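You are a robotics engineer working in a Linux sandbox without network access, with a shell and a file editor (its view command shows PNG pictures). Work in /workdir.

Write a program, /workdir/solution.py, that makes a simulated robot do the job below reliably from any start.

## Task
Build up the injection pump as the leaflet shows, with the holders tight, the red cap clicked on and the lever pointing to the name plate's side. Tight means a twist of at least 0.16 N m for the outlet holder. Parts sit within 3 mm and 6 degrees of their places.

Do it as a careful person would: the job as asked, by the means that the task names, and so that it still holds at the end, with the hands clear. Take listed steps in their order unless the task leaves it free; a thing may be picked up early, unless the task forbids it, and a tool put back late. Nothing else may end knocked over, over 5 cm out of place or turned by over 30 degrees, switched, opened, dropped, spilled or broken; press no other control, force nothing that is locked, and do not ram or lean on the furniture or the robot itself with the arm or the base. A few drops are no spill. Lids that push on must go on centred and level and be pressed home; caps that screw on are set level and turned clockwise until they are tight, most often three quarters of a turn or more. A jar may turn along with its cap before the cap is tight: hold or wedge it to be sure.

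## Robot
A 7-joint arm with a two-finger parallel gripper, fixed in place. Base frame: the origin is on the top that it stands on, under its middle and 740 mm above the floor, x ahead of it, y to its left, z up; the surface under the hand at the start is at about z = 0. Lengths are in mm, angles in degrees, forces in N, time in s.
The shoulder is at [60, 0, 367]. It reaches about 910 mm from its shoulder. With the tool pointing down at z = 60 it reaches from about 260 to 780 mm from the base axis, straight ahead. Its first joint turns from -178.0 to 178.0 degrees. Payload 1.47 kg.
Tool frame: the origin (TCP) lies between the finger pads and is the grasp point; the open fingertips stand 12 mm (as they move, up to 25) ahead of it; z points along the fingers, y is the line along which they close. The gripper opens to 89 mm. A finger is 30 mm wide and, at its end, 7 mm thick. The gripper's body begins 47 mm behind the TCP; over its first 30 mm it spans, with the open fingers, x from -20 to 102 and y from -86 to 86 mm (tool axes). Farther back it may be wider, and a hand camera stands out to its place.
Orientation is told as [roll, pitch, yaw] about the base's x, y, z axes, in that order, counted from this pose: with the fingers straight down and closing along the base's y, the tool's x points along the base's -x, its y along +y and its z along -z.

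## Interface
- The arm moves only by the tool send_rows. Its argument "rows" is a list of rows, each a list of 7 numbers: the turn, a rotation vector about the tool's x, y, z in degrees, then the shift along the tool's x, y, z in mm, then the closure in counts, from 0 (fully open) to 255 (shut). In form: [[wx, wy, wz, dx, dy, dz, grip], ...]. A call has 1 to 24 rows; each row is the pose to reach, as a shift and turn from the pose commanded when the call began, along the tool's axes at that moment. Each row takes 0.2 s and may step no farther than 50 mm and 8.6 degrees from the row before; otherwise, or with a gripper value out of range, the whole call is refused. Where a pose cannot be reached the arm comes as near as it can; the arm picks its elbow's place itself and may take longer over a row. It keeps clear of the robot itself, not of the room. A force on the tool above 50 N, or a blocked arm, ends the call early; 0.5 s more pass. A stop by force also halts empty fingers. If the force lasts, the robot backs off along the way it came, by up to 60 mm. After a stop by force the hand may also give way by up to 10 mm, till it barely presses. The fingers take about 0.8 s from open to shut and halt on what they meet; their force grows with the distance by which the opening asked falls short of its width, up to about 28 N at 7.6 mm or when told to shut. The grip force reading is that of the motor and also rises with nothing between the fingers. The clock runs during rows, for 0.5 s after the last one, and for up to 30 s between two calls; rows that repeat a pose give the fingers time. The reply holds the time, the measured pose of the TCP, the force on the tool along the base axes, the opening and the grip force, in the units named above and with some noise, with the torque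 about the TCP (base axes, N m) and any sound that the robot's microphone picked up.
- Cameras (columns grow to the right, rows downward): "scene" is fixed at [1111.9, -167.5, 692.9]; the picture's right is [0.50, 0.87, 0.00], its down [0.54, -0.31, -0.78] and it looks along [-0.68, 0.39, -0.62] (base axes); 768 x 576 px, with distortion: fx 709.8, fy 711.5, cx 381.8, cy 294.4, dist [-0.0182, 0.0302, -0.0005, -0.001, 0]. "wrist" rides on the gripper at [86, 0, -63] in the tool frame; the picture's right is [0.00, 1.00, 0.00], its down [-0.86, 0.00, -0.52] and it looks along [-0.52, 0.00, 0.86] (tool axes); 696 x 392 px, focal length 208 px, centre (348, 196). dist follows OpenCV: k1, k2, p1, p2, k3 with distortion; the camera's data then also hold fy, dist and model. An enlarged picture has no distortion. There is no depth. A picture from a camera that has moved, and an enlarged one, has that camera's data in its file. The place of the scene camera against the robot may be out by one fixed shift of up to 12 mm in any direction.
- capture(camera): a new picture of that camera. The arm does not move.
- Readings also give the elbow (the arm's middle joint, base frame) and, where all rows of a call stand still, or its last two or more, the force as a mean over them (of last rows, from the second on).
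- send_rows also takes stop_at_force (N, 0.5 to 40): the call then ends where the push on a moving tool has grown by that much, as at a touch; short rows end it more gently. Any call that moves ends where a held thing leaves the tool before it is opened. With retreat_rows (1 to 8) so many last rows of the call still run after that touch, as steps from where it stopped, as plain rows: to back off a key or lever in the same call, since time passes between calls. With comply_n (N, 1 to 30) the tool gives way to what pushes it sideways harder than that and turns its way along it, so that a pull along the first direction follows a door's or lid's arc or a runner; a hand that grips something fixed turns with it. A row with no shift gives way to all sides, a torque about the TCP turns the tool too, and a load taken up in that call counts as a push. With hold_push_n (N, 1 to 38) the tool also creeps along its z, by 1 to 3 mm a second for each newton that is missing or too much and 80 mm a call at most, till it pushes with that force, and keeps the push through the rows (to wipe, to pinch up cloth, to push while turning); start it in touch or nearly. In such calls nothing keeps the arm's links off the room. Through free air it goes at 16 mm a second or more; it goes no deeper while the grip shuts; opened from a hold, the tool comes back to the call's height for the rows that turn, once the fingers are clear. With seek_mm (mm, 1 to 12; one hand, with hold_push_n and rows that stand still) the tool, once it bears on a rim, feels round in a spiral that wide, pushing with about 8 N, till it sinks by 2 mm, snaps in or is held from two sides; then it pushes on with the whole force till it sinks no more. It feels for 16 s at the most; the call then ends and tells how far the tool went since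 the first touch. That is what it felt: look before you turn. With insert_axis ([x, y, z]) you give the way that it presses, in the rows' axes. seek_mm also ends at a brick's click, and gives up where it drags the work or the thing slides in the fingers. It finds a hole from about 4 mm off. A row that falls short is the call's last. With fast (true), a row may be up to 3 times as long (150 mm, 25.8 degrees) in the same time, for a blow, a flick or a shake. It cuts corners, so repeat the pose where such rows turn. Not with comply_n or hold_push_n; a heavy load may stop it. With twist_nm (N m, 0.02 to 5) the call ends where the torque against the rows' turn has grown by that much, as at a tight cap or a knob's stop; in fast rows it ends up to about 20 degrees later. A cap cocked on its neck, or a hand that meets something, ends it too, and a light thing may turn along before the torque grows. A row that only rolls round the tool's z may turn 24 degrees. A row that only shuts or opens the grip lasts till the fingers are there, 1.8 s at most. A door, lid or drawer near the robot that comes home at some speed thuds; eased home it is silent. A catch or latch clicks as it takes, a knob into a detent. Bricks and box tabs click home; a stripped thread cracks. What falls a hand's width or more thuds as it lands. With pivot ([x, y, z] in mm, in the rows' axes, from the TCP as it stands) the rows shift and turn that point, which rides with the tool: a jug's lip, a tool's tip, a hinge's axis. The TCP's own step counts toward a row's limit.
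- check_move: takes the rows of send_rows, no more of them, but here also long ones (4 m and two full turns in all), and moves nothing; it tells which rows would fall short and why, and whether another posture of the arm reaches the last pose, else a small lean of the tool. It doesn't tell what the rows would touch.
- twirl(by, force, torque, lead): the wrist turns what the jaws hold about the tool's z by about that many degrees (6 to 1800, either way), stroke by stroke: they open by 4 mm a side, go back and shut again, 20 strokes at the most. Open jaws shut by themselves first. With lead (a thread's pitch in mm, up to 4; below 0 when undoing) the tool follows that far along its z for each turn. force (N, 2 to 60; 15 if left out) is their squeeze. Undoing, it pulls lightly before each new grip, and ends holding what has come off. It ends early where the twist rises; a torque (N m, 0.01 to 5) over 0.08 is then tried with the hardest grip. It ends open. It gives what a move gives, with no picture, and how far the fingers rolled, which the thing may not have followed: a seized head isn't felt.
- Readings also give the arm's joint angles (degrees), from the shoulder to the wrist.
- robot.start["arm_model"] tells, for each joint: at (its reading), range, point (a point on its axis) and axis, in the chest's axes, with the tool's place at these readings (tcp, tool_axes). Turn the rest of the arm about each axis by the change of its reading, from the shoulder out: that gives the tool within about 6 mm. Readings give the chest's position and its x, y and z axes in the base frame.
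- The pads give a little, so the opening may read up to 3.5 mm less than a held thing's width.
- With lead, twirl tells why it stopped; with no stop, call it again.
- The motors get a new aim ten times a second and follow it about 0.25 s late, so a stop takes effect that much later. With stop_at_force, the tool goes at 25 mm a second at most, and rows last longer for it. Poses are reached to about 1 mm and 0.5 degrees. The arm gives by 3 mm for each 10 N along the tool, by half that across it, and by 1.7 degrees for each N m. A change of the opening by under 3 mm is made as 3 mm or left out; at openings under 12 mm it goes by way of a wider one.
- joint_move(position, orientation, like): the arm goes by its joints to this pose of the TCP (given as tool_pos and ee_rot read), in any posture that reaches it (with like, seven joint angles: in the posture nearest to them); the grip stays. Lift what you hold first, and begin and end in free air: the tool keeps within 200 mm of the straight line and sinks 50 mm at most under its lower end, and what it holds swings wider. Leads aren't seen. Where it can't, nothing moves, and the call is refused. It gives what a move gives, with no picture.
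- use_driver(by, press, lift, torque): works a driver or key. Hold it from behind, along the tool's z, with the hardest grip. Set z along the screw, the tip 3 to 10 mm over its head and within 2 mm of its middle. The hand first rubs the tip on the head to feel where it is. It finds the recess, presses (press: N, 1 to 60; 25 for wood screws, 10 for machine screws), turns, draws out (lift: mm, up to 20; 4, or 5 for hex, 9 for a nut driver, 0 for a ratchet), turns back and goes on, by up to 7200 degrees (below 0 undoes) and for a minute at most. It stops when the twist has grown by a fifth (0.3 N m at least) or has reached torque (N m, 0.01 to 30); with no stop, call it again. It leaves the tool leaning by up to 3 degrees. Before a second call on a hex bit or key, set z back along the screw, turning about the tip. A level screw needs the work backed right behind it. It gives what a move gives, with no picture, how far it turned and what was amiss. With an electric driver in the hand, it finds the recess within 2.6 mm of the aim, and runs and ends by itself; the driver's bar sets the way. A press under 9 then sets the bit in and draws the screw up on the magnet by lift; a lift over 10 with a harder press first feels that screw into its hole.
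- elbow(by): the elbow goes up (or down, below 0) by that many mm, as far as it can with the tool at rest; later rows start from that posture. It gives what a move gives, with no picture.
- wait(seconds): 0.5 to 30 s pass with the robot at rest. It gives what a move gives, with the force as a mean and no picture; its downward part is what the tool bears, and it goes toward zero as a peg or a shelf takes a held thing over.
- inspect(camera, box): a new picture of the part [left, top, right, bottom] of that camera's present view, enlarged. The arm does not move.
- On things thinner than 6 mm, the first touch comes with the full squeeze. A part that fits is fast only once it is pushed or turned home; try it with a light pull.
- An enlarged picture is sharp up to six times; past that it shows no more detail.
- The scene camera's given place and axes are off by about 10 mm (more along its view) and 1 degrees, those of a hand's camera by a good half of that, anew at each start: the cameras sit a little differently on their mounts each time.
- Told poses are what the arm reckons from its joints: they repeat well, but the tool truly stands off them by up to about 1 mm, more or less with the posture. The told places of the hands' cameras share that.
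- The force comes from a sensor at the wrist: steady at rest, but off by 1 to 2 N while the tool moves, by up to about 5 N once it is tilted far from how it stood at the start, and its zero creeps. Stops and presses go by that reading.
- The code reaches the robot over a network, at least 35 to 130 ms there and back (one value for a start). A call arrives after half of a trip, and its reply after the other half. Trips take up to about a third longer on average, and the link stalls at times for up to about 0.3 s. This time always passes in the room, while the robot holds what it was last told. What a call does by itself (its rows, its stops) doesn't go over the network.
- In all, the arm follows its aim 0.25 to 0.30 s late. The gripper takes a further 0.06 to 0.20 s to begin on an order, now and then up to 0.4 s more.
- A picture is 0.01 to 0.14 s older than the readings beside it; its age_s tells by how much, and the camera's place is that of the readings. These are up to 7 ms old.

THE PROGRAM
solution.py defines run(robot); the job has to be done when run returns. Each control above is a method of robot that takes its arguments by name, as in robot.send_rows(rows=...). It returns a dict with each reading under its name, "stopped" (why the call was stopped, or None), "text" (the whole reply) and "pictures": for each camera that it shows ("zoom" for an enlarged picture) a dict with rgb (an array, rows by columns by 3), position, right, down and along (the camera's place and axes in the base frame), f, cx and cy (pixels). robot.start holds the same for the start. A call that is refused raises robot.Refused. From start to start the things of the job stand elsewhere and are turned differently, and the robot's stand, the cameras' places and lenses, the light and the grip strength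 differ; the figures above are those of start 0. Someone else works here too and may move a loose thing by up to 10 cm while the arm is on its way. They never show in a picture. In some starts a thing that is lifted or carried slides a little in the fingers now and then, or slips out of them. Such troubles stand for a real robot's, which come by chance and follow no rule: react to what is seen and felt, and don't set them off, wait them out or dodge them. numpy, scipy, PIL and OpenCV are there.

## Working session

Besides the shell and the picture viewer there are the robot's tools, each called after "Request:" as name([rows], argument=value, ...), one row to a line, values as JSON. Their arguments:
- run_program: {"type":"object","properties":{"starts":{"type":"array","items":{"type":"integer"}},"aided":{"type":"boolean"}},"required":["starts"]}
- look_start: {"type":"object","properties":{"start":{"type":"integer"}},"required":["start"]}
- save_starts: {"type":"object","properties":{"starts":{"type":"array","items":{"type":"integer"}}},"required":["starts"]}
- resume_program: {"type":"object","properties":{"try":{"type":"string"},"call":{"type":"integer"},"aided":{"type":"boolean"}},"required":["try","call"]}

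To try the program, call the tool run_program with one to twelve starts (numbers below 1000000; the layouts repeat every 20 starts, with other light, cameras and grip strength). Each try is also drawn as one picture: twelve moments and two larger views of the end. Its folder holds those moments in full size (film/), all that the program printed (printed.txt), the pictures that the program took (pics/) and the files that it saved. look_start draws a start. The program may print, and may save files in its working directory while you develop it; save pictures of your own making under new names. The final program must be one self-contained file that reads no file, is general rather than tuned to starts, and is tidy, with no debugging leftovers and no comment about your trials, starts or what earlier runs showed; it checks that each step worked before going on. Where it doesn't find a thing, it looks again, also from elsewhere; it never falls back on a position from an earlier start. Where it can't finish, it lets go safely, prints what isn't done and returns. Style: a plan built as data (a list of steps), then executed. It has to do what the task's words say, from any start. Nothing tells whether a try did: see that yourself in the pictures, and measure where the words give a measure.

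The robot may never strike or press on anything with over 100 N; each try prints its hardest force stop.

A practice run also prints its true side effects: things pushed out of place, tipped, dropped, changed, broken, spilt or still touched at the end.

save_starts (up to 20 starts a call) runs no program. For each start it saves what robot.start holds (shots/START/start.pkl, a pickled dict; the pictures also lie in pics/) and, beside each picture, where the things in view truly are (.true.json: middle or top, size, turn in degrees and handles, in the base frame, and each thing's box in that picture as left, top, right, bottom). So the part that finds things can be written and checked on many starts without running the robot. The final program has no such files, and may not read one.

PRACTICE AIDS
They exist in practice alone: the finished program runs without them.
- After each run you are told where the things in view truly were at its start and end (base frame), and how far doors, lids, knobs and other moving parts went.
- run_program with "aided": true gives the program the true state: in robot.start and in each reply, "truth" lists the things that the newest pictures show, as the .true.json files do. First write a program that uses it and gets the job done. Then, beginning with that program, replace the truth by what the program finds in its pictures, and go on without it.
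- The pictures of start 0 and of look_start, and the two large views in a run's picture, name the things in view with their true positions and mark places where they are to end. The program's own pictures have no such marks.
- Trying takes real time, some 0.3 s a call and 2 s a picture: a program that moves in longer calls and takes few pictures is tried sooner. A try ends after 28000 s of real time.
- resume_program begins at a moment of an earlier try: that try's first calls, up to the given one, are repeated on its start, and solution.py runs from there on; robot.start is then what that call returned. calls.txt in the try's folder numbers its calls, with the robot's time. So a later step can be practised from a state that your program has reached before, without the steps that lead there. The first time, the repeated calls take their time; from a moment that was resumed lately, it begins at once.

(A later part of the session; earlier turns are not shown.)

```bash
cd /workdir && ls && wc -l src/*.py
```

```text
base.py
body.py
build.sh
dbg.py
dev.py
ed.py
exp.py
exp2.py
exp_head.py
meas.py
mkset.py
mock.py
mont.py
my
pics
rec.py
res.py
rev.py
runs
shots
solution.py
src
start0
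t1.py
t10.py
t11.py
t12.py
t13.py
t14.py
t15.py
t16.py
t17.py
t18.py
t19.py
t2.py
t20.py
t21.py
t22.py
t23.py
t24.py
t25.py
t26.py
t27.py
t28.py
t29.py
t3.py
t30.py
t31.py
t32.py
t33.py
t34.py
t35.py
t36.py
t37.py
t38.py
t39.py
t4.py
t40.py
t41.py
t42.py
t43.py
t44.py
t45.py
t46.py
t47.py
t48.py
t49.py
t5.py
t50.py
t51.py
t52.py
t53.py
t54.py
t6.py
t7.py
t8.py
t9.py
  253 src/a_geometry.py
  214 src/b_vision.py
  299 src/c_arm.py
  111 src/d_models.py
   98 src/e_camera.py
   20 src/f_plan.py
  325 src/g_bench.py
  196 src/h_grips.py
  406 src/i_fitter.py
 1922 total
```

```bash
cd /workdir && cat src/c_arm.py
```

```text
# ---------------------------------------------------------- hand and arm

FULL_OPENING = 88.9
PAD_HALF_WIDTH, PAD_LENGTH = 15.0, 38.0
EYE = (86, 0, -63)  # the wrist camera, in the tool's axes
STAND = Thing(Shape(Box((-150, 141), (-136, 225), (68, 103)), cylinder(112, 0, 70),
                    cylinder(66, 100, 430, (60, 0)), cylinder(45, 100, 900, (-115, 180))), np.eye(4))


def fingertip(opening):
    """How far the fingertips stand ahead of the TCP; they swing on a linkage."""
    return np.sqrt(55 ** 2 - (opening / 2 - 9) ** 2) - 29.7


@lru_cache(maxsize=None)
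def fingers(opening):
    """The two fingers in the tool's axes, their ends first."""
    half, tip = opening / 2, fingertip(opening)
    finger = [(15, half, half + 7, tip - 41, tip), (11, half + 7, half + 14, tip - 44, tip - 8.5),
              (12, half + 4, half + 19, tip - 70, tip - 40), (12, half + 19, half + 31, tip - 70, tip - 47),
              (12, half + 31, half + 42, tip - 70, tip - 56), (12, 20, 54 + 0.42 * opening, -80, tip - 62)]
    return Shape(*(Box((-x, x), (side * inner, side * outer), (back, front))
                   for x, inner, outer, back, front in finger for side in (-1, 1)))


@lru_cache(maxsize=None)
def hand(opening):
    """The fingers with the gripper's body and its camera."""
    return Shape(*fingers(opening).pieces,
                 Box((-22, 22), (-52, 52), (-77, -47)), Box((-38, 38), (-52, 52), (-150, -77)),
                 Box((-60, -30), (-19, 19), (-130, -88)), Box((72, 108), (-18, 18), (-100, -58)),
                 Box((30, 85), (-10, 10), (-145, -90)), Box((-40, 40), (-56, 56), (-180, -150)))


@lru_cache(maxsize=None)
def hand_points(opening):
    """Points on the hand, and the room that each needs; only the fingers' ends may come close."""
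    pieces = hand(opening).pieces
    ends = np.vstack([piece.surface(5.5) for piece in pieces[:4]])
    rest = np.vstack([piece.surface(13) for piece in pieces[4:]])
    return np.vstack([ends, rest]), np.r_[np.zeros(len(ends)), np.full(len(rest), 2.5)]


def told_pose(reading):
    return shift(*reading["tool_pos"]) @ turn("xyz", reading["ee_rot"]) @ FINGERS_DOWN


class Kinematics:
    """The arm's joints, for many postures at once."""
    MARGINS = np.array([12, 10, 100, 8, 36, 25, 13])

    def __init__(self, start):
        model = start["arm_model"]
        chest = shift(*start["chest position"])
        chest[:3, :3] = np.transpose(start["chest axes"])
        self.home = np.array(model["at"], float)
        self.low, self.high = np.transpose(model["range"]) + np.array([self.MARGINS, -self.MARGINS])
        self.points = carry(chest, np.array(model["point"], float))
        self.axes = unit(np.array(model["axis"]) @ chest[:3, :3].T)
        self.tool = told_pose(start)

    def forward(self, postures):
        """The tool's poses, and each joint's point and axis."""
        pose = np.tile(np.eye(4), (len(postures), 1, 1))
        points, axes = [], []
        for point, axis, change in zip(self.points, self.axes, np.radians(postures - self.home).T):
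            points.append(pose[:, :3] @ np.r_[point, 1])
            axes.append(pose[:, :3, :3] @ axis)
            cross = np.zeros((4, 4))
            cross[:3] = np.c_[np.cross(np.eye(3), axis), np.cross(point, axis)]
            change = change[:, None, None]
            pose = pose @ (np.eye(4) + np.sin(change) * cross + (1 - np.cos(change)) * (cross @ cross))
        return pose @ self.tool, np.stack(points, 1), np.stack(axes, 1)

    def solve(self, poses, postures, rounds=30):
        """From given postures to ones that reach the poses, elbow up; also tells which are usable."""
        postures = np.array(postures, float)
        for round_ in range(rounds):
            tool, points, axes = self.forward(postures)
            spin = Rotation.from_matrix(poses[:, :3, :3] @ tool[:, :3, :3].swapaxes(1, 2)).as_rotvec()
            error = np.c_[(poses[:, :3, 3] - tool[:, :3, 3]) / 300, spin]
            jacobian = np.concatenate([np.cross(axes, tool[:, None, :3, 3] - points) / 300, axes], 2)
            wish = np.zeros_like(postures)
            if round_ < rounds - 5:
                wish[:, 2] = -0.15 * postures[:, 2]
                wish = np.radians(wish + 1.5 * (np.clip(postures, self.low + 14, self.high - 14) - postures))
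            rest = error - np.einsum("nj,njk->nk", wish, jacobian)
            damped = jacobian.swapaxes(1, 2) @ jacobian + 2e-3 * np.eye(6)
            step = np.degrees(wish + (jacobian @ np.linalg.solve(damped, rest[..., None]))[..., 0])
            postures += step / np.maximum(1, abs(step).max(1, keepdims=True) / 25)
        return postures, (self.play(postures) > 0) & (norm(error, axis=1) < 1e-3)

    def play(self, postures):
        """For each posture, how near a joint comes to the end of its range."""
        return np.minimum(postures - self.low, self.high - postures).min(1)

    def seeds(self, poses):
        """For each pose, postures to start solving from: the arm toward it, the wrist wound every way."""
        wrist = poses[:, :3] @ (0, 0, -240, 1) - self.points[0]
        wrists = grid([-80, 0, 80], [-120, 0, 120])
        seeds = np.tile([0.0, 15, 0, 110, 0, 55, 0], (len(poses), len(wrists), 1))
        seeds[..., 0] = np.degrees(np.arctan2(wrist[:, 1], wrist[:, 0]))[:, None]
        seeds[..., [4, 6]] = wrists
        return seeds

    def balls(self, postures):
        """The tool's poses, and centres of balls that fill the forearm and the wrist."""
        tool, points, axes = self.forward(postures)
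        forearm = [points[:, 5] - back * axes[:, 4] for back in range(0, 350, 40)]
        motor = [points[:, 5] + side * axes[:, 5] for side in (-40, 40)]
        flange = [points[:, 6] - back * axes[:, 6] for back in (30, 65, 100)]
        return tool, np.stack(forearm + motor + flange, 1)


class Arm:
    """The robot's controls, with moves planned round the things in the room."""
    LINK_RADIUS = 55.0
    WIDE_GAP, NARROW_GAP = 14.0, 4.0

    def __init__(self, robot, obstacles):
        self.robot, self.obstacles = robot, obstacles
        self.reading = robot.start
        self.kinematics = Kinematics(robot.start)
        self.opening = FULL_OPENING
        self.held = None
        self.at_rest = True

    @property
    def pose(self):
        return told_pose(self.reading)

    @property
    def posture(self):
        return np.array(self.reading["joint angles"], float)

    @property
    def width(self):
        return round(self.reading["grip_width"])

    @property
    def downward(self):
        """Straight down, in the tool's axes."""
        return (-UP @ self.pose[:3, :3]).tolist()

    def call(self, control, **arguments):
        self.reading = getattr(self.robot, control)(**arguments)
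        self.at_rest = control == "wait"
        return self.reading

    def rest(self):
        if not self.at_rest:
            self.call("wait", seconds=0.5)

    def send(self, steps, **options):
        closure = float(np.clip(255 * (1 - self.opening / FULL_OPENING), 0, 255))
        return self.call("send_rows", rows=[[*map(float, np.roll(step, 3)), closure] for step in steps], **options)

    def grip(self, opening):
        self.opening = opening
        return self.send([np.zeros(6)] * 2)["grip_width"]

    def line(self, target, stride=20.0, **options):
        """Moves straight to a pose; tells whether a force or a limit cut the move short."""
        way = between(self.pose, target)
        count = int(np.clip(np.ceil(max(norm(way[:3]) / stride, norm(way[3:]) / 5)), 1, 23))
        steps = [way * min(1, (number + 1) / count) for number in range(count + 1)]
        return bool(self.send(steps, **options)["stopped"])

    def trim(self, target):
        """Takes out what is left of the way to a pose, unless the tool touches something."""
        free = np.array(self.reading["contact_force"])
        for _ in range(3):
            way = between(self.pose, target)
            if norm(way[:3]) < 0.55 and norm(way[3:]) < 0.4 or norm(self.reading["contact_force"] - free) > 2.5:
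                break
            self.line(target)

    def room(self, tools, opening, obstacles):
        """For each pose of the tool, the gap between the hand and the obstacles."""
        points, needs = hand_points(opening)
        return np.concatenate([(distance(obstacles, carry(tools[first:first + 100], points)) - needs).min(1)
                               for first in range(0, len(tools), 100)])

    def link_room(self, postures):
        """For each posture, the gap between the arm's links and the room."""
        balls = self.kinematics.balls(postures)[1]
        gaps = distance(self.obstacles(), balls, self.LINK_RADIUS + Shape.FAR)
        return np.minimum(gaps, balls[..., 2]).min(1) - self.LINK_RADIUS

    def body_room(self, postures):
        """For each posture, the gap that the arm, the hand and its load keep from the room."""
        tools = self.kinematics.forward(postures)[0]
        points, needs = hand_points(self.width)
        if self.held:
            load = carry(self.held.pose, self.held.shape.surface())
            points, needs = np.vstack([points, load]), np.r_[needs, np.zeros(len(load))]
        points = carry(tools, points)
        gaps = np.minimum(distance(self.obstacles(), points), points[..., 2]) - needs
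        return np.minimum(gaps.min(1), self.link_room(postures))

    def postures_for(self, poses, then=(), spare=1.0):
        """For each pose the best posture and its cost, infinite where there is none.

        From that posture the arm can go on through the poses listed in then. With spare, it keeps more room.
        """
        seeds = self.kinematics.seeds(poses)
        count = seeds.shape[1]
        postures, usable = self.kinematics.solve(np.repeat(poses, count, 0), seeds.reshape(-1, 7))
        onward = postures.copy()
        for later in (poses, *then):
            live = np.flatnonzero(usable)
            if len(live):
                reached, good = self.kinematics.solve(later[live // count], onward[live], 12)
                usable[live] = (good & (abs(reached - onward[live]).max(1) < 45)
                                & (self.kinematics.play(reached) > 3 * spare) & (self.link_room(reached) > 4 + 7 * spare))
                onward[live] = reached
        cost = norm((postures - self.posture) * [2, 2, 2, 2, 1, 1, 0.5], axis=1) + abs(postures[:, 2])
        cost = np.where(usable, cost, np.inf).reshape(-1, count)
        return postures.reshape(-1, count, 7)[np.arange(len(poses)), cost.argmin(1)], cost.min(1)

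    def raised(self, posture, rise):
        """A posture with the tool higher, and nearer to the base where it would be out of reach."""
        tool = self.kinematics.forward(posture[None])[0][0]
        inward = unit((self.kinematics.points[0] - tool[:3, 3]) * (1, 1, 0))
        poses = np.array([moved(tool, rise * (UP + share * inward)) for share in (0, 0.3, 0.8, -0.5)])
        postures, usable = self.kinematics.solve(poses, np.tile(posture, (len(poses), 1)), 15)
        return postures[usable][0] if usable.any() else posture

    def leg_room(self, start, end, ends):
        """The smallest gap on a leg; a route may leave and reach a tight spot without being faulted for it."""
        postures = np.linspace(start, end, int(norm((end - start) * [12, 12, 8, 9, 5, 5, 3]) / 14) + 2)
        from_ends = norm(postures[:, None] - ends, axis=-1)
        allowance = np.maximum(self.WIDE_GAP + 1.5 - self.body_room(ends) - 2 * from_ends, 0).max(1)
        return (self.body_room(postures) + allowance).min()

    def routes(self, goal):
        """Lists of postures that lead to the goal, the more direct ones first."""
        start = self.posture
        yield [goal]
        for rise in (50, 110, 190, 290):
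            above_start, above_goal = self.raised(start, rise), self.raised(goal, rise)
            yield [self.raised((start + goal) / 2, rise), goal]
            yield [above_start, goal]
            yield [above_goal, goal]
            yield [above_start, above_goal, goal]
            yield [above_start, self.raised((above_start + above_goal) / 2, rise), above_goal, goal]
        above_start, above_goal = self.raised(start, 110), self.raised(goal, 110)
        for stop in self.detours((start + goal) / 2):
            yield [above_start, stop, above_goal, goal]

    def detours(self, middle):
        """Postures scattered round a given one that leave plenty of room, the nearest first."""
        offsets = np.random.default_rng(0).normal(0, 35, (400, 7))
        stops = middle + offsets[np.argsort(norm(offsets, axis=1))]
        stops = stops[self.kinematics.play(stops) > 0]
        return stops[self.body_room(stops) > 25][:40] if len(stops) else []

    def swing(self, start, end, target=None):
        """Goes by the joints; in halves where the tool would stray far from a straight line or the arm refuses."""
        tools = self.kinematics.forward(np.linspace(start, end, 9))[0]
        places, target = tools[:, :3, 3], tools[-1] if target is None else target
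        strays = norm(places - np.linspace(places[0], places[-1], 9), axis=1).max() > 110
        if not (strays or places[:, 2].min() < places[[0, -1], 2].min() - 30 or abs(end - start).max() > 160):
            angles = Rotation.from_matrix((target @ FINGERS_DOWN)[:3, :3]).as_euler("xyz", degrees=True)
            try:
                self.call("joint_move", position=target[:3, 3].tolist(), orientation=angles.tolist(), like=end.tolist())
            except self.robot.Refused:
                note("refused", start.round(), end.round())  #DBG
                if abs(end - start).max() > 12:
                    return self.swing_in_halves(start, end, target)
                self.line(target)
            if self.reading["stopped"]:
                raise Trouble(f"the arm was stopped on its way: {self.reading['stopped']}")
        else:
            self.swing_in_halves(start, end, target)

    def swing_in_halves(self, start, end, target):
        self.swing(start, (start + end) / 2)
        self.swing((start + end) / 2, end, target)

    def travel(self, target, posture):
        """Takes the tool through free air to a pose, in the given posture; tells whether there was a way."""
        ends = np.array([self.posture, posture])
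        best, best_gap = None, self.NARROW_GAP
        for route in self.routes(posture):
            legs = list(zip([ends[0]] + route, route))
            gaps = list(takewhile(lambda gap: gap > best_gap + 1, (self.leg_room(*leg, ends) for leg in legs)))
            if len(gaps) == len(legs):
                best, best_gap = legs, min(gaps)
            if best_gap >= self.WIDE_GAP - 1:
                break
        if best is None:
            return False
        for start, end in best[:-1]:
            self.swing(start, end)
        self.swing(*best[-1], target)
        return norm(between(self.pose, target)) < 5
```

```bash
cd /workdir && cat src/i_fitter.py
```

```text
# ---------------------------------------------------------- doing the job

class Handler:
    """Takes parts and puts them down."""

    def __init__(self, bench):
        self.bench, self.arm, self.camera = bench, bench.arm, bench.camera
        self.planner = Planner(bench)
        self.held_width, self.block_moved = None, False

    def reach(self, approach):
        """Takes the tool to the place above a working pose."""
        if not self.arm.travel(approach.above, approach.posture):
            self.planner.failed.append((approach.tool, np.inf))
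            raise Trouble("no way leads there")

    def descend(self, tool):
        """Brings the empty hand down to a working pose, and gives up at a touch."""
        start = self.arm.pose
        for height, stride in ((8, 10), (0, 2)):
            goal = moved(tool, height * way_up(tool))
            if self.arm.line(goal, stride, stop_at_force=10) and norm(between(self.arm.pose, tool)[:3]) > 2.5:
                self.planner.failed.append((tool, 5))
                self.arm.line(start)
                raise Trouble("the hand met something on its way down")
            if not self.arm.reading["stopped"]:
                self.arm.trim(goal)

    def leave(self, opening, rise):
        """Lets go and draws the hand up."""
        self.arm.held = None
        self.arm.grip(opening)
        self.arm.line(moved(self.arm.pose, rise * way_up(self.arm.pose)), 10)

    def grips_well(self):
        return -4.5 < self.arm.reading["grip_width"] - self.held_width < 2

    def check_grip(self):
        if not self.grips_well():
            raise Trouble("the part is not in the hand")

    def take(self, part, approach, width):
        """Takes a part; tells whether it did, which it does not where things have moved."""
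        bench, hold = self.bench, inv(part.pose) @ approach.tool
        self.arm.grip(approach.opening)
        self.reach(approach)
        if not bench.measure(part):
            bench.loose.remove(part)
            bench.look_for_missing(part.middle)
            return False
        tool = part.pose @ hold
        if self.planner.gaps(tool[None], width, approach.opening, LIFT, bench.obstacles(but=part)).min() < LEAST_GAP:
            return False
        self.descend(tool)
        self.arm.grip(0)
        bench.loose.remove(part)
        self.arm.held, self.held_width = replace(part, pose=inv(self.arm.pose) @ part.pose), width
        self.arm.held.pose = moved(self.arm.held.pose, (0, (inv(hold) - self.arm.held.pose)[1, 3], 0))
        note("grip", width, self.arm.reading["grip_width"], between(self.arm.pose, tool))  #DBG
        self.check_grip()
        self.arm.line(moved(self.arm.pose, LIFT * way_up(tool)), 8)
        self.check_grip()
        return True

    def bring(self, goal):
        """Carries the held part to above the goal; gives the approach and the pose that it will give the part."""
        arm = self.arm
        for _ in range(6):
            planned = arm.held.pose
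            approach, = self.planner.deliveries(arm.held.kind, inv(planned)[None], self.held_width, goal, spare=0)
            if not approach:
                break
            note("bring %.1f tilt %.0f" % (approach.cost, angle(approach.tool[:3, 2], -UP)), approach.posture.round())  #DBG
            if not arm.travel(approach.above, approach.posture):
                self.planner.failed.append((approach.tool, np.inf))
                continue
            self.check_grip()
            if not self.bench.measure_load():
                raise Trouble("the part has shifted in the hand")
            aim = approach.tool @ planned
            tool = aim @ inv(arm.held.pose)
            gaps = self.planner.gaps(tool[None], self.held_width, approach.opening, goal.rise, self.bench.obstacles())
            if gaps.min() > LEAST_GAP and norm(between(tool, approach.tool)[3:]) < 12:
                return approach, aim
        raise Trouble("the part cannot be put in place as it is held")

    def lower(self, aim, start, force=8.0):
        """Lowers the held part toward a pose, gently from the height start; gives the height that is left."""
        tool = aim @ inv(self.arm.held.pose)
        if not self.arm.line(moved(tool, start * UP), 8, stop_at_force=force):
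            self.arm.trim(moved(tool, start * UP))
            self.arm.line(tool, 2, stop_at_force=force, comply_n=2)
        self.check_grip()
        note("lower", (self.arm.reading["stopped"] or "")[:30], self.arm.pose[:3, 3] - tool[:3, 3], self.arm.reading["contact_force"])  #DBG
        return self.arm.pose[2, 3] - tool[2, 3]

    def set_down(self, goal):
        """Puts the held part on the bench."""
        approach, aim = self.bring(goal)
        self.lower(aim, 8, force=5)
        part = replace(self.arm.held, pose=aim)
        self.leave(approach.opening, approach.rise)
        self.bench.loose.append(part)

    def resting_poses(self, kind):
        """Poses for a part on free spots of the bench, each way of lying or standing in turn."""
        spots = list(self.bench.free_spots())[:2]
        for tilt, height in kind.rests[:1] + [rest for rest in kind.rests[1:] if 45 < rest[0] < 135]:
            pose = shift(z=height) @ turn("y", tilt)
            spins = range(0, 360 if tilt % 180 or not kind.round else 1, 45)
            for spot in spots:
                yield from spun(kind.shape, moved(pose, (spot - Thing(kind.shape, pose).middle) * (1, 1, 0)), spins)

    def plan_relay(self, part, goal):
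        """A place on the bench to which a part can be taken, and from which it can go on to the goal."""
        for pose in self.resting_poses(part.kind):
            stop = Goal([pose])
            pickup = self.planner.pickup(part, stop)
            if pickup and self.planner.pickup(replace(part, pose=pose), goal, without=part):
                return part, pickup, stop

    def plan_clearing(self, part):
        """A way to take a neighbour of the part out of its way."""
        for other in sorted(self.bench.loose, key=lambda other: norm(other.middle - part.middle)):
            if other is not part and norm(other.middle - part.middle) < 130 and other.middle[2] < 35:
                stop = Goal(list(self.resting_poses(other.kind))[:8])
                pickup = stop.poses and self.planner.pickup(other, stop)
                if pickup:
                    return other, pickup, stop

    def plan_move(self, parts, goal):
        """The next part to move, how to take it and where it goes: to the goal if that can be."""
        for part in parts:
            pickup = self.planner.pickup(part, goal)
            if pickup:
                return part, pickup, goal
        for part in parts:
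            move = self.plan_relay(part, goal) or self.plan_clearing(part)
            if move:
                return move

    def slide(self, thing, strokes, force):
        """Slides a thing along the bench under the shut fingertips; tells whether there was a way."""
        arm, plan = self.arm, self.planner.drag(thing, strokes)
        if plan:
            approach, stroke = plan
            note("drag", thing.kind and thing.kind.name, thing.middle.round(), stroke.round(), approach.tool[:3, 3] - thing.middle, approach.tool[:3, 2])  #DBG
            self.planner.slid.append(stroke)
            arm.grip(0)
            self.reach(approach)
            self.descend(moved(approach.tool, 10 * UP))
            arm.line(moved(approach.tool, -12 * UP), 2, stop_at_force=0.8 * force)
            arm.line(moved(arm.pose, stroke), 2, hold_push_n=force, insert_axis=arm.downward)
            note("dragged", arm.pose[:3, 3] - approach.tool[:3, 3], arm.reading["contact_force"], arm.reading["stopped"])  #DBG
            self.leave(0, LIFT)
            arm.grip(FULL_OPENING / 2)
        return bool(plan)

    def make_room(self, parts):
        """Frees one of the parts, which cannot be gripped where they are. The block is moved once at most."""
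        for part in parts:
            if not self.block_moved and self.slide(self.bench.block, self.planner.block_strokes(part), 25):
                self.block_moved = True
                return self.bench.survey()
            if self.slide(part, self.planner.strokes(part), 14 if part.kind.heavy else 5):
                self.bench.loose.remove(part)
                return self.bench.look_for_missing(part.middle + self.planner.slid[-1] / 2)
        raise Trouble(f"the {parts[0].kind.name} cannot be gripped where it is")

    def fetch(self, kind, goal):
        """Ends with a part of this kind in the hand, held so that it can be taken to the goal."""
        for _ in range(10):
            parts = [part for part in self.bench.loose if part.kind is kind]
            if not parts:
                raise Trouble(f"no {kind.name} is to be seen")
            move = self.plan_move(sorted(parts, key=lambda part: abs(norm(part.middle[:2]) - 480)), goal)
            if not move:
                self.make_room(parts)
                continue
            part, pickup, stop = move
            note("take", part.kind.name, part.middle.round(), "direct" if stop is goal else "RELAY", "cost %.1f tilt %.0f/%.0f w%.0f" % (pickup[0].cost, angle(pickup[0].tool[:3, 2], -UP), angle(pickup[0].tool[:3, 2], -part.pose[:3, 2]), pickup[1]))  #DBG
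            if self.take(part, *pickup):
                if stop is goal:
                    return
                self.set_down(stop)
        raise Trouble(f"the {kind.name} could not be taken")

    def free_hand(self):
        """Leaves the hand empty and above the bench, with any part that it held put down."""
        arm = self.arm
        if arm.held and self.grips_well():
            poses = list(self.resting_poses(arm.held.kind))
            try:
                return self.set_down(Goal(poses[::max(1, len(poses) // 12)], (0, 6)))
            except Trouble:
                if self.grips_well():
                    arm.line(moved(arm.pose, -arm.pose[2, 3] * UP), 8, stop_at_force=5)
        if arm.held:
            self.leave(arm.width + 8, 50)


class Fitter(Handler):
    """Carries out the steps of the plan."""
    HOLDER_TORQUE = 0.25
    PLAY = 2.3  # a part that is seen less than this above its place is in it
    ATTEMPTS = 6

    def __init__(self, bench):
        super().__init__(bench)
        self.done = set()

    def feel_in(self, aim):
        """Feels for the seat with a part that has met its rim; gives the height that is left."""
        arm = self.arm
        arm.send([np.zeros(6)] * 6, hold_push_n=6, seek_mm=3, insert_axis=arm.downward)
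        self.check_grip()
        note("seek", arm.reading["stopped"], (arm.pose @ arm.held.pose)[:3, 3] - aim[:3, 3])  #DBG
        self.bench.measure_load()
        return (arm.pose @ arm.held.pose)[2, 3] - aim[2, 3]

    def insert(self, step, goal):
        """Sets the held part into its seat and lets go of it."""
        kind, bench = step.kind, self.bench
        seat = bench.pump.pose @ step.seat
        for _ in range(4):
            approach, aim = self.bring(goal)
            drop = aim[2, 3] - seat[2, 3]
            aim = bench.pump_from_here(seat[:3, 3] + kind.entry * UP) @ inv(bench.pump.pose) @ aim
            if self.lower(aim, kind.entry + 4 - drop) < 2.5 or self.feel_in(aim) + drop < kind.drop + 2.5:
                return self.leave(approach.opening, max(approach.rise, 60))
            self.arm.line(moved(self.arm.pose, (approach.above[2, 3] - self.arm.pose[2, 3]) * UP), 8)
        raise Trouble(f"the {kind.name} does not go in")

    def look_at_seat(self, step):
        """How surely the step's part shows in its seat from here, and its pose in the seat's axes."""
        kind, bench = step.kind, self.bench
        seat = bench.pump_from_here((bench.pump.pose @ step.seat)[:3, 3] + kind.entry * UP) @ step.seat
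        view = self.camera.picture(seat[:3, 3] + (kind.shape.high[2] - 8) * UP, 32)
        covers, fits = bench.covers(but=bench.fitted.get(step)), []
        heights = np.r_[0, np.arange(-10 if kind.heavy else -3, min(kind.entry, 18), 0.5)]
        for rises, leans, doubt in (([0], [0], 0), (heights, [0], 0), (heights, steps_to(12, 3), 0.08)):
            poses = about_middle(kind.shape, seat, twist(grid([0], [0], rises, leans, leans, [0])))
            guess = likeliest(view, kind.shape, poses, covers)
            share, pose = refine([view], kind.shape, guess, (0.7, 0.7, 1, 1.5, 1.5, 2), covers)
            fits.append((share - doubt, pose))
        share, pose = best_of(fits)
        seen = evidence(view, Thing(kind.shape, pose, kind), covers)
        note("seated %.2f" % share, between(seat, pose), "e %.2f c %.2f slant %.0f" % (seen.edges, seen.colour, angle(view.eye - seat[:3, 3], UP)))  #DBG
        if seen.colour < 0.15 or seen.edges < 0.35 or norm(between(seat, pose)[:2]) > 4:
            share = 0
        return share * min(1, angle(view.eye - seat[:3, 3], UP) / 18), inv(seat) @ pose

    def face_seat(self, step):
        spot = self.bench.at(*step.seat[:3, 3] + 30 * UP)
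        if not self.camera.face(spot, 230, slants=(34, 48, 22), side=-self.bench.pump.pose[:3, 1]):
            raise Trouble("the pump cannot be looked over")

    def book(self, step, share, offset):
        """Books the step's part as it was seen in its seat, or as missing there."""
        bench = self.bench
        bench.fitted.pop(step, None)
        if share > 0.5:
            offset = shift(z=offset[2, 3]) if angle(offset[:3, 2], UP) < 4 else offset
            part = bench.fitted[step] = Thing(step.kind.shape, bench.pump.pose @ step.seat @ offset, step.kind)
            bench.loose = [other for other in bench.loose if norm(other.middle - part.middle) > 10]
        if share <= 0.5 or not self.is_home(step):
            self.done.discard(step)

    def check_seat(self, step):
        """Looks at the step's part from here, and from the side where that leaves a doubt."""
        looks = [self.look_at_seat(step)]
        if looks[0][0] < 0.68:
            self.face_seat(step)
            looks.append(self.look_at_seat(step))
        self.book(step, *best_of(looks))

    def height(self, step):
        """How far any of the step's part stands above where the plan sets it."""
        if step not in self.bench.fitted:
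            raise Trouble(f"the {step.kind.name} is not in its seat")
        points, seat = step.kind.shape.surface(), self.bench.pump.pose @ step.seat
        return (carry(self.bench.fitted[step].pose, points) - carry(seat, points))[:, 2].max()

    def is_home(self, step):
        return self.height(step) < (-5 if step.finish == "tighten" else self.PLAY)

    def work_on_top(self, step, depth, width):
        """Takes the tool above a part in its seat, pointing down; gives the approach that puts the fingertips at a depth."""
        top = self.bench.pump.pose @ step.seat @ shift(z=step.kind.shape.high[2] - depth + fingertip(width))
        tools = np.array([top @ turn("z", spin) @ FINGERS_DOWN for spin in range(0, 360, 30)])
        approach, = self.planner.approaches(tools[None], 0, width, 45, self.bench.fitted[step])
        if not approach:
            raise Trouble(f"the top of the {step.kind.name} is out of reach")
        self.reach(approach)
        return approach

    def press(self, step, force):
        """Pushes a part home with the shut fingertips, till it clicks or bears the force."""
        arm, height = self.arm, self.height(step)
        arm.grip(0)
        approach = self.work_on_top(step, -height, 0)
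        tool = self.bench.pump_from_here(approach.tool[:3, 3]) @ inv(self.bench.pump.pose) @ approach.tool
        self.descend(moved(tool, 4 * UP))
        for depth in (height + 0.35 * force, height + 0.6 * force):
            stopped = arm.line(moved(tool, -depth * UP), 1, stop_at_force=force)
            note("press", arm.pose[:3, 3] - tool[:3, 3], arm.reading["contact_force"], stopped, arm.reading.get("heard"))  #DBG
            if stopped or "snap" in str(arm.reading.get("heard")):
                break
        arm.line(moved(tool, 55 * UP), 10)
        arm.grip(50)
        self.check_seat(step)

    def tighten(self, step):
        """Screws a holder down by its hexagon."""
        height = self.height(step)
        self.arm.grip(44)
        approach = self.work_on_top(step, 32 - height, 33)
        self.descend(self.bench.pump_from_here(approach.tool[:3, 3]) @ inv(self.bench.pump.pose) @ approach.tool)
        for _ in range(3):
            reply = self.arm.call("twirl", by=1800, force=25, torque=self.HOLDER_TORQUE, lead=1.5)
            note("twirl", reply["stopped"], reply["fingers rolled"], reply["strokes"], reply["torque"])  #DBG
            if reply["stopped"]:
                break
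        self.leave(44, 70)
        self.check_seat(step)
        if "torque" not in (reply["stopped"] or ""):
            raise Trouble("the holder does not get tight")

    def place(self, step):
        kind, seat = step.kind, self.bench.pump.pose @ step.seat
        goal = Goal([seat], sorted({0, kind.drop / 2, kind.drop}), kind.entry + 22)
        self.fetch(kind, goal)
        self.insert(step, goal)
        self.check_seat(step)

    def carry_out(self, step):
        """Fits the step's part; one that sticks above its place is taken out and set in again."""
        for _ in range(3):
            if step not in self.bench.fitted:
                self.place(step)
            if step.finish == "press" or self.height(step) >= self.PLAY:
                self.press(step, 40 if step.finish == "press" else 15)
            if self.height(step) < self.PLAY:
                break
            self.bench.loose.append(self.bench.fitted.pop(step))
        if step.finish == "tighten":
            self.tighten(step)
        if not self.is_home(step):
            raise Trouble(f"the {step.kind.name} is not home")
        self.done.add(step)
        self.planner = Planner(self.bench)

    def review(self):
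        """Looks the pump over: is the topmost part in each place still there, or the next one there already?"""
        bench = self.bench
        for place in sorted({tuple(step.seat[:2, 3]) for step in PLAN}):
            stack = [step for step in PLAN if tuple(step.seat[:2, 3]) == place]
            count = sum(step in bench.fitted for step in stack)
            self.face_seat(stack[max(count - 1, 0)])
            for step in stack[:count + 1][::-1]:
                self.book(step, *self.look_at_seat(step))
                if step in bench.fitted:
                    break

    def recover(self):
        """After a trouble: frees the hand and finds out anew where things are."""
        where = self.arm.pose[:3, 3] * (1, 1, 0)
        self.free_hand()
        if distance([self.bench.pump], where + 30 * UP, far=100) < 60:
            self.review()
        self.bench.look_for_missing(where)

    def next_step(self):
        return next((step for step in PLAN if step not in self.done), None)

    def work(self):
        """Carries out the steps in their order; one that goes wrong is tried again."""
        troubles, troubled = dict.fromkeys(PLAN, 0), False
        while (step := self.next_step()) and troubles[step] < self.ATTEMPTS:
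            try:
                if not self.bench.block:
                    self.bench.explore()
                elif troubled:
                    self.recover()
                else:
                    note("==", step.name, "t=%.0f" % self.arm.reading["time"])  #DBG
                    snap(self)  #DBG
                    self.carry_out(step)
                if not self.next_step():
                    self.review()
                troubled = False
            except (Trouble, self.arm.robot.Refused) as trouble:
                print(f"{step.name}: {trouble}")
                note("TROUBLE", trouble)  #DBG
                troubles[step] += 1
                troubled = True


def run(robot):
    fitter = Fitter(Bench(robot))
    fitter.work()
    fitter.free_hand()
    undone = [step.name for step in PLAN if step not in fitter.done]
    print(f"Not done: {', '.join(undone)}." if undone else "The pump is built up.")
```

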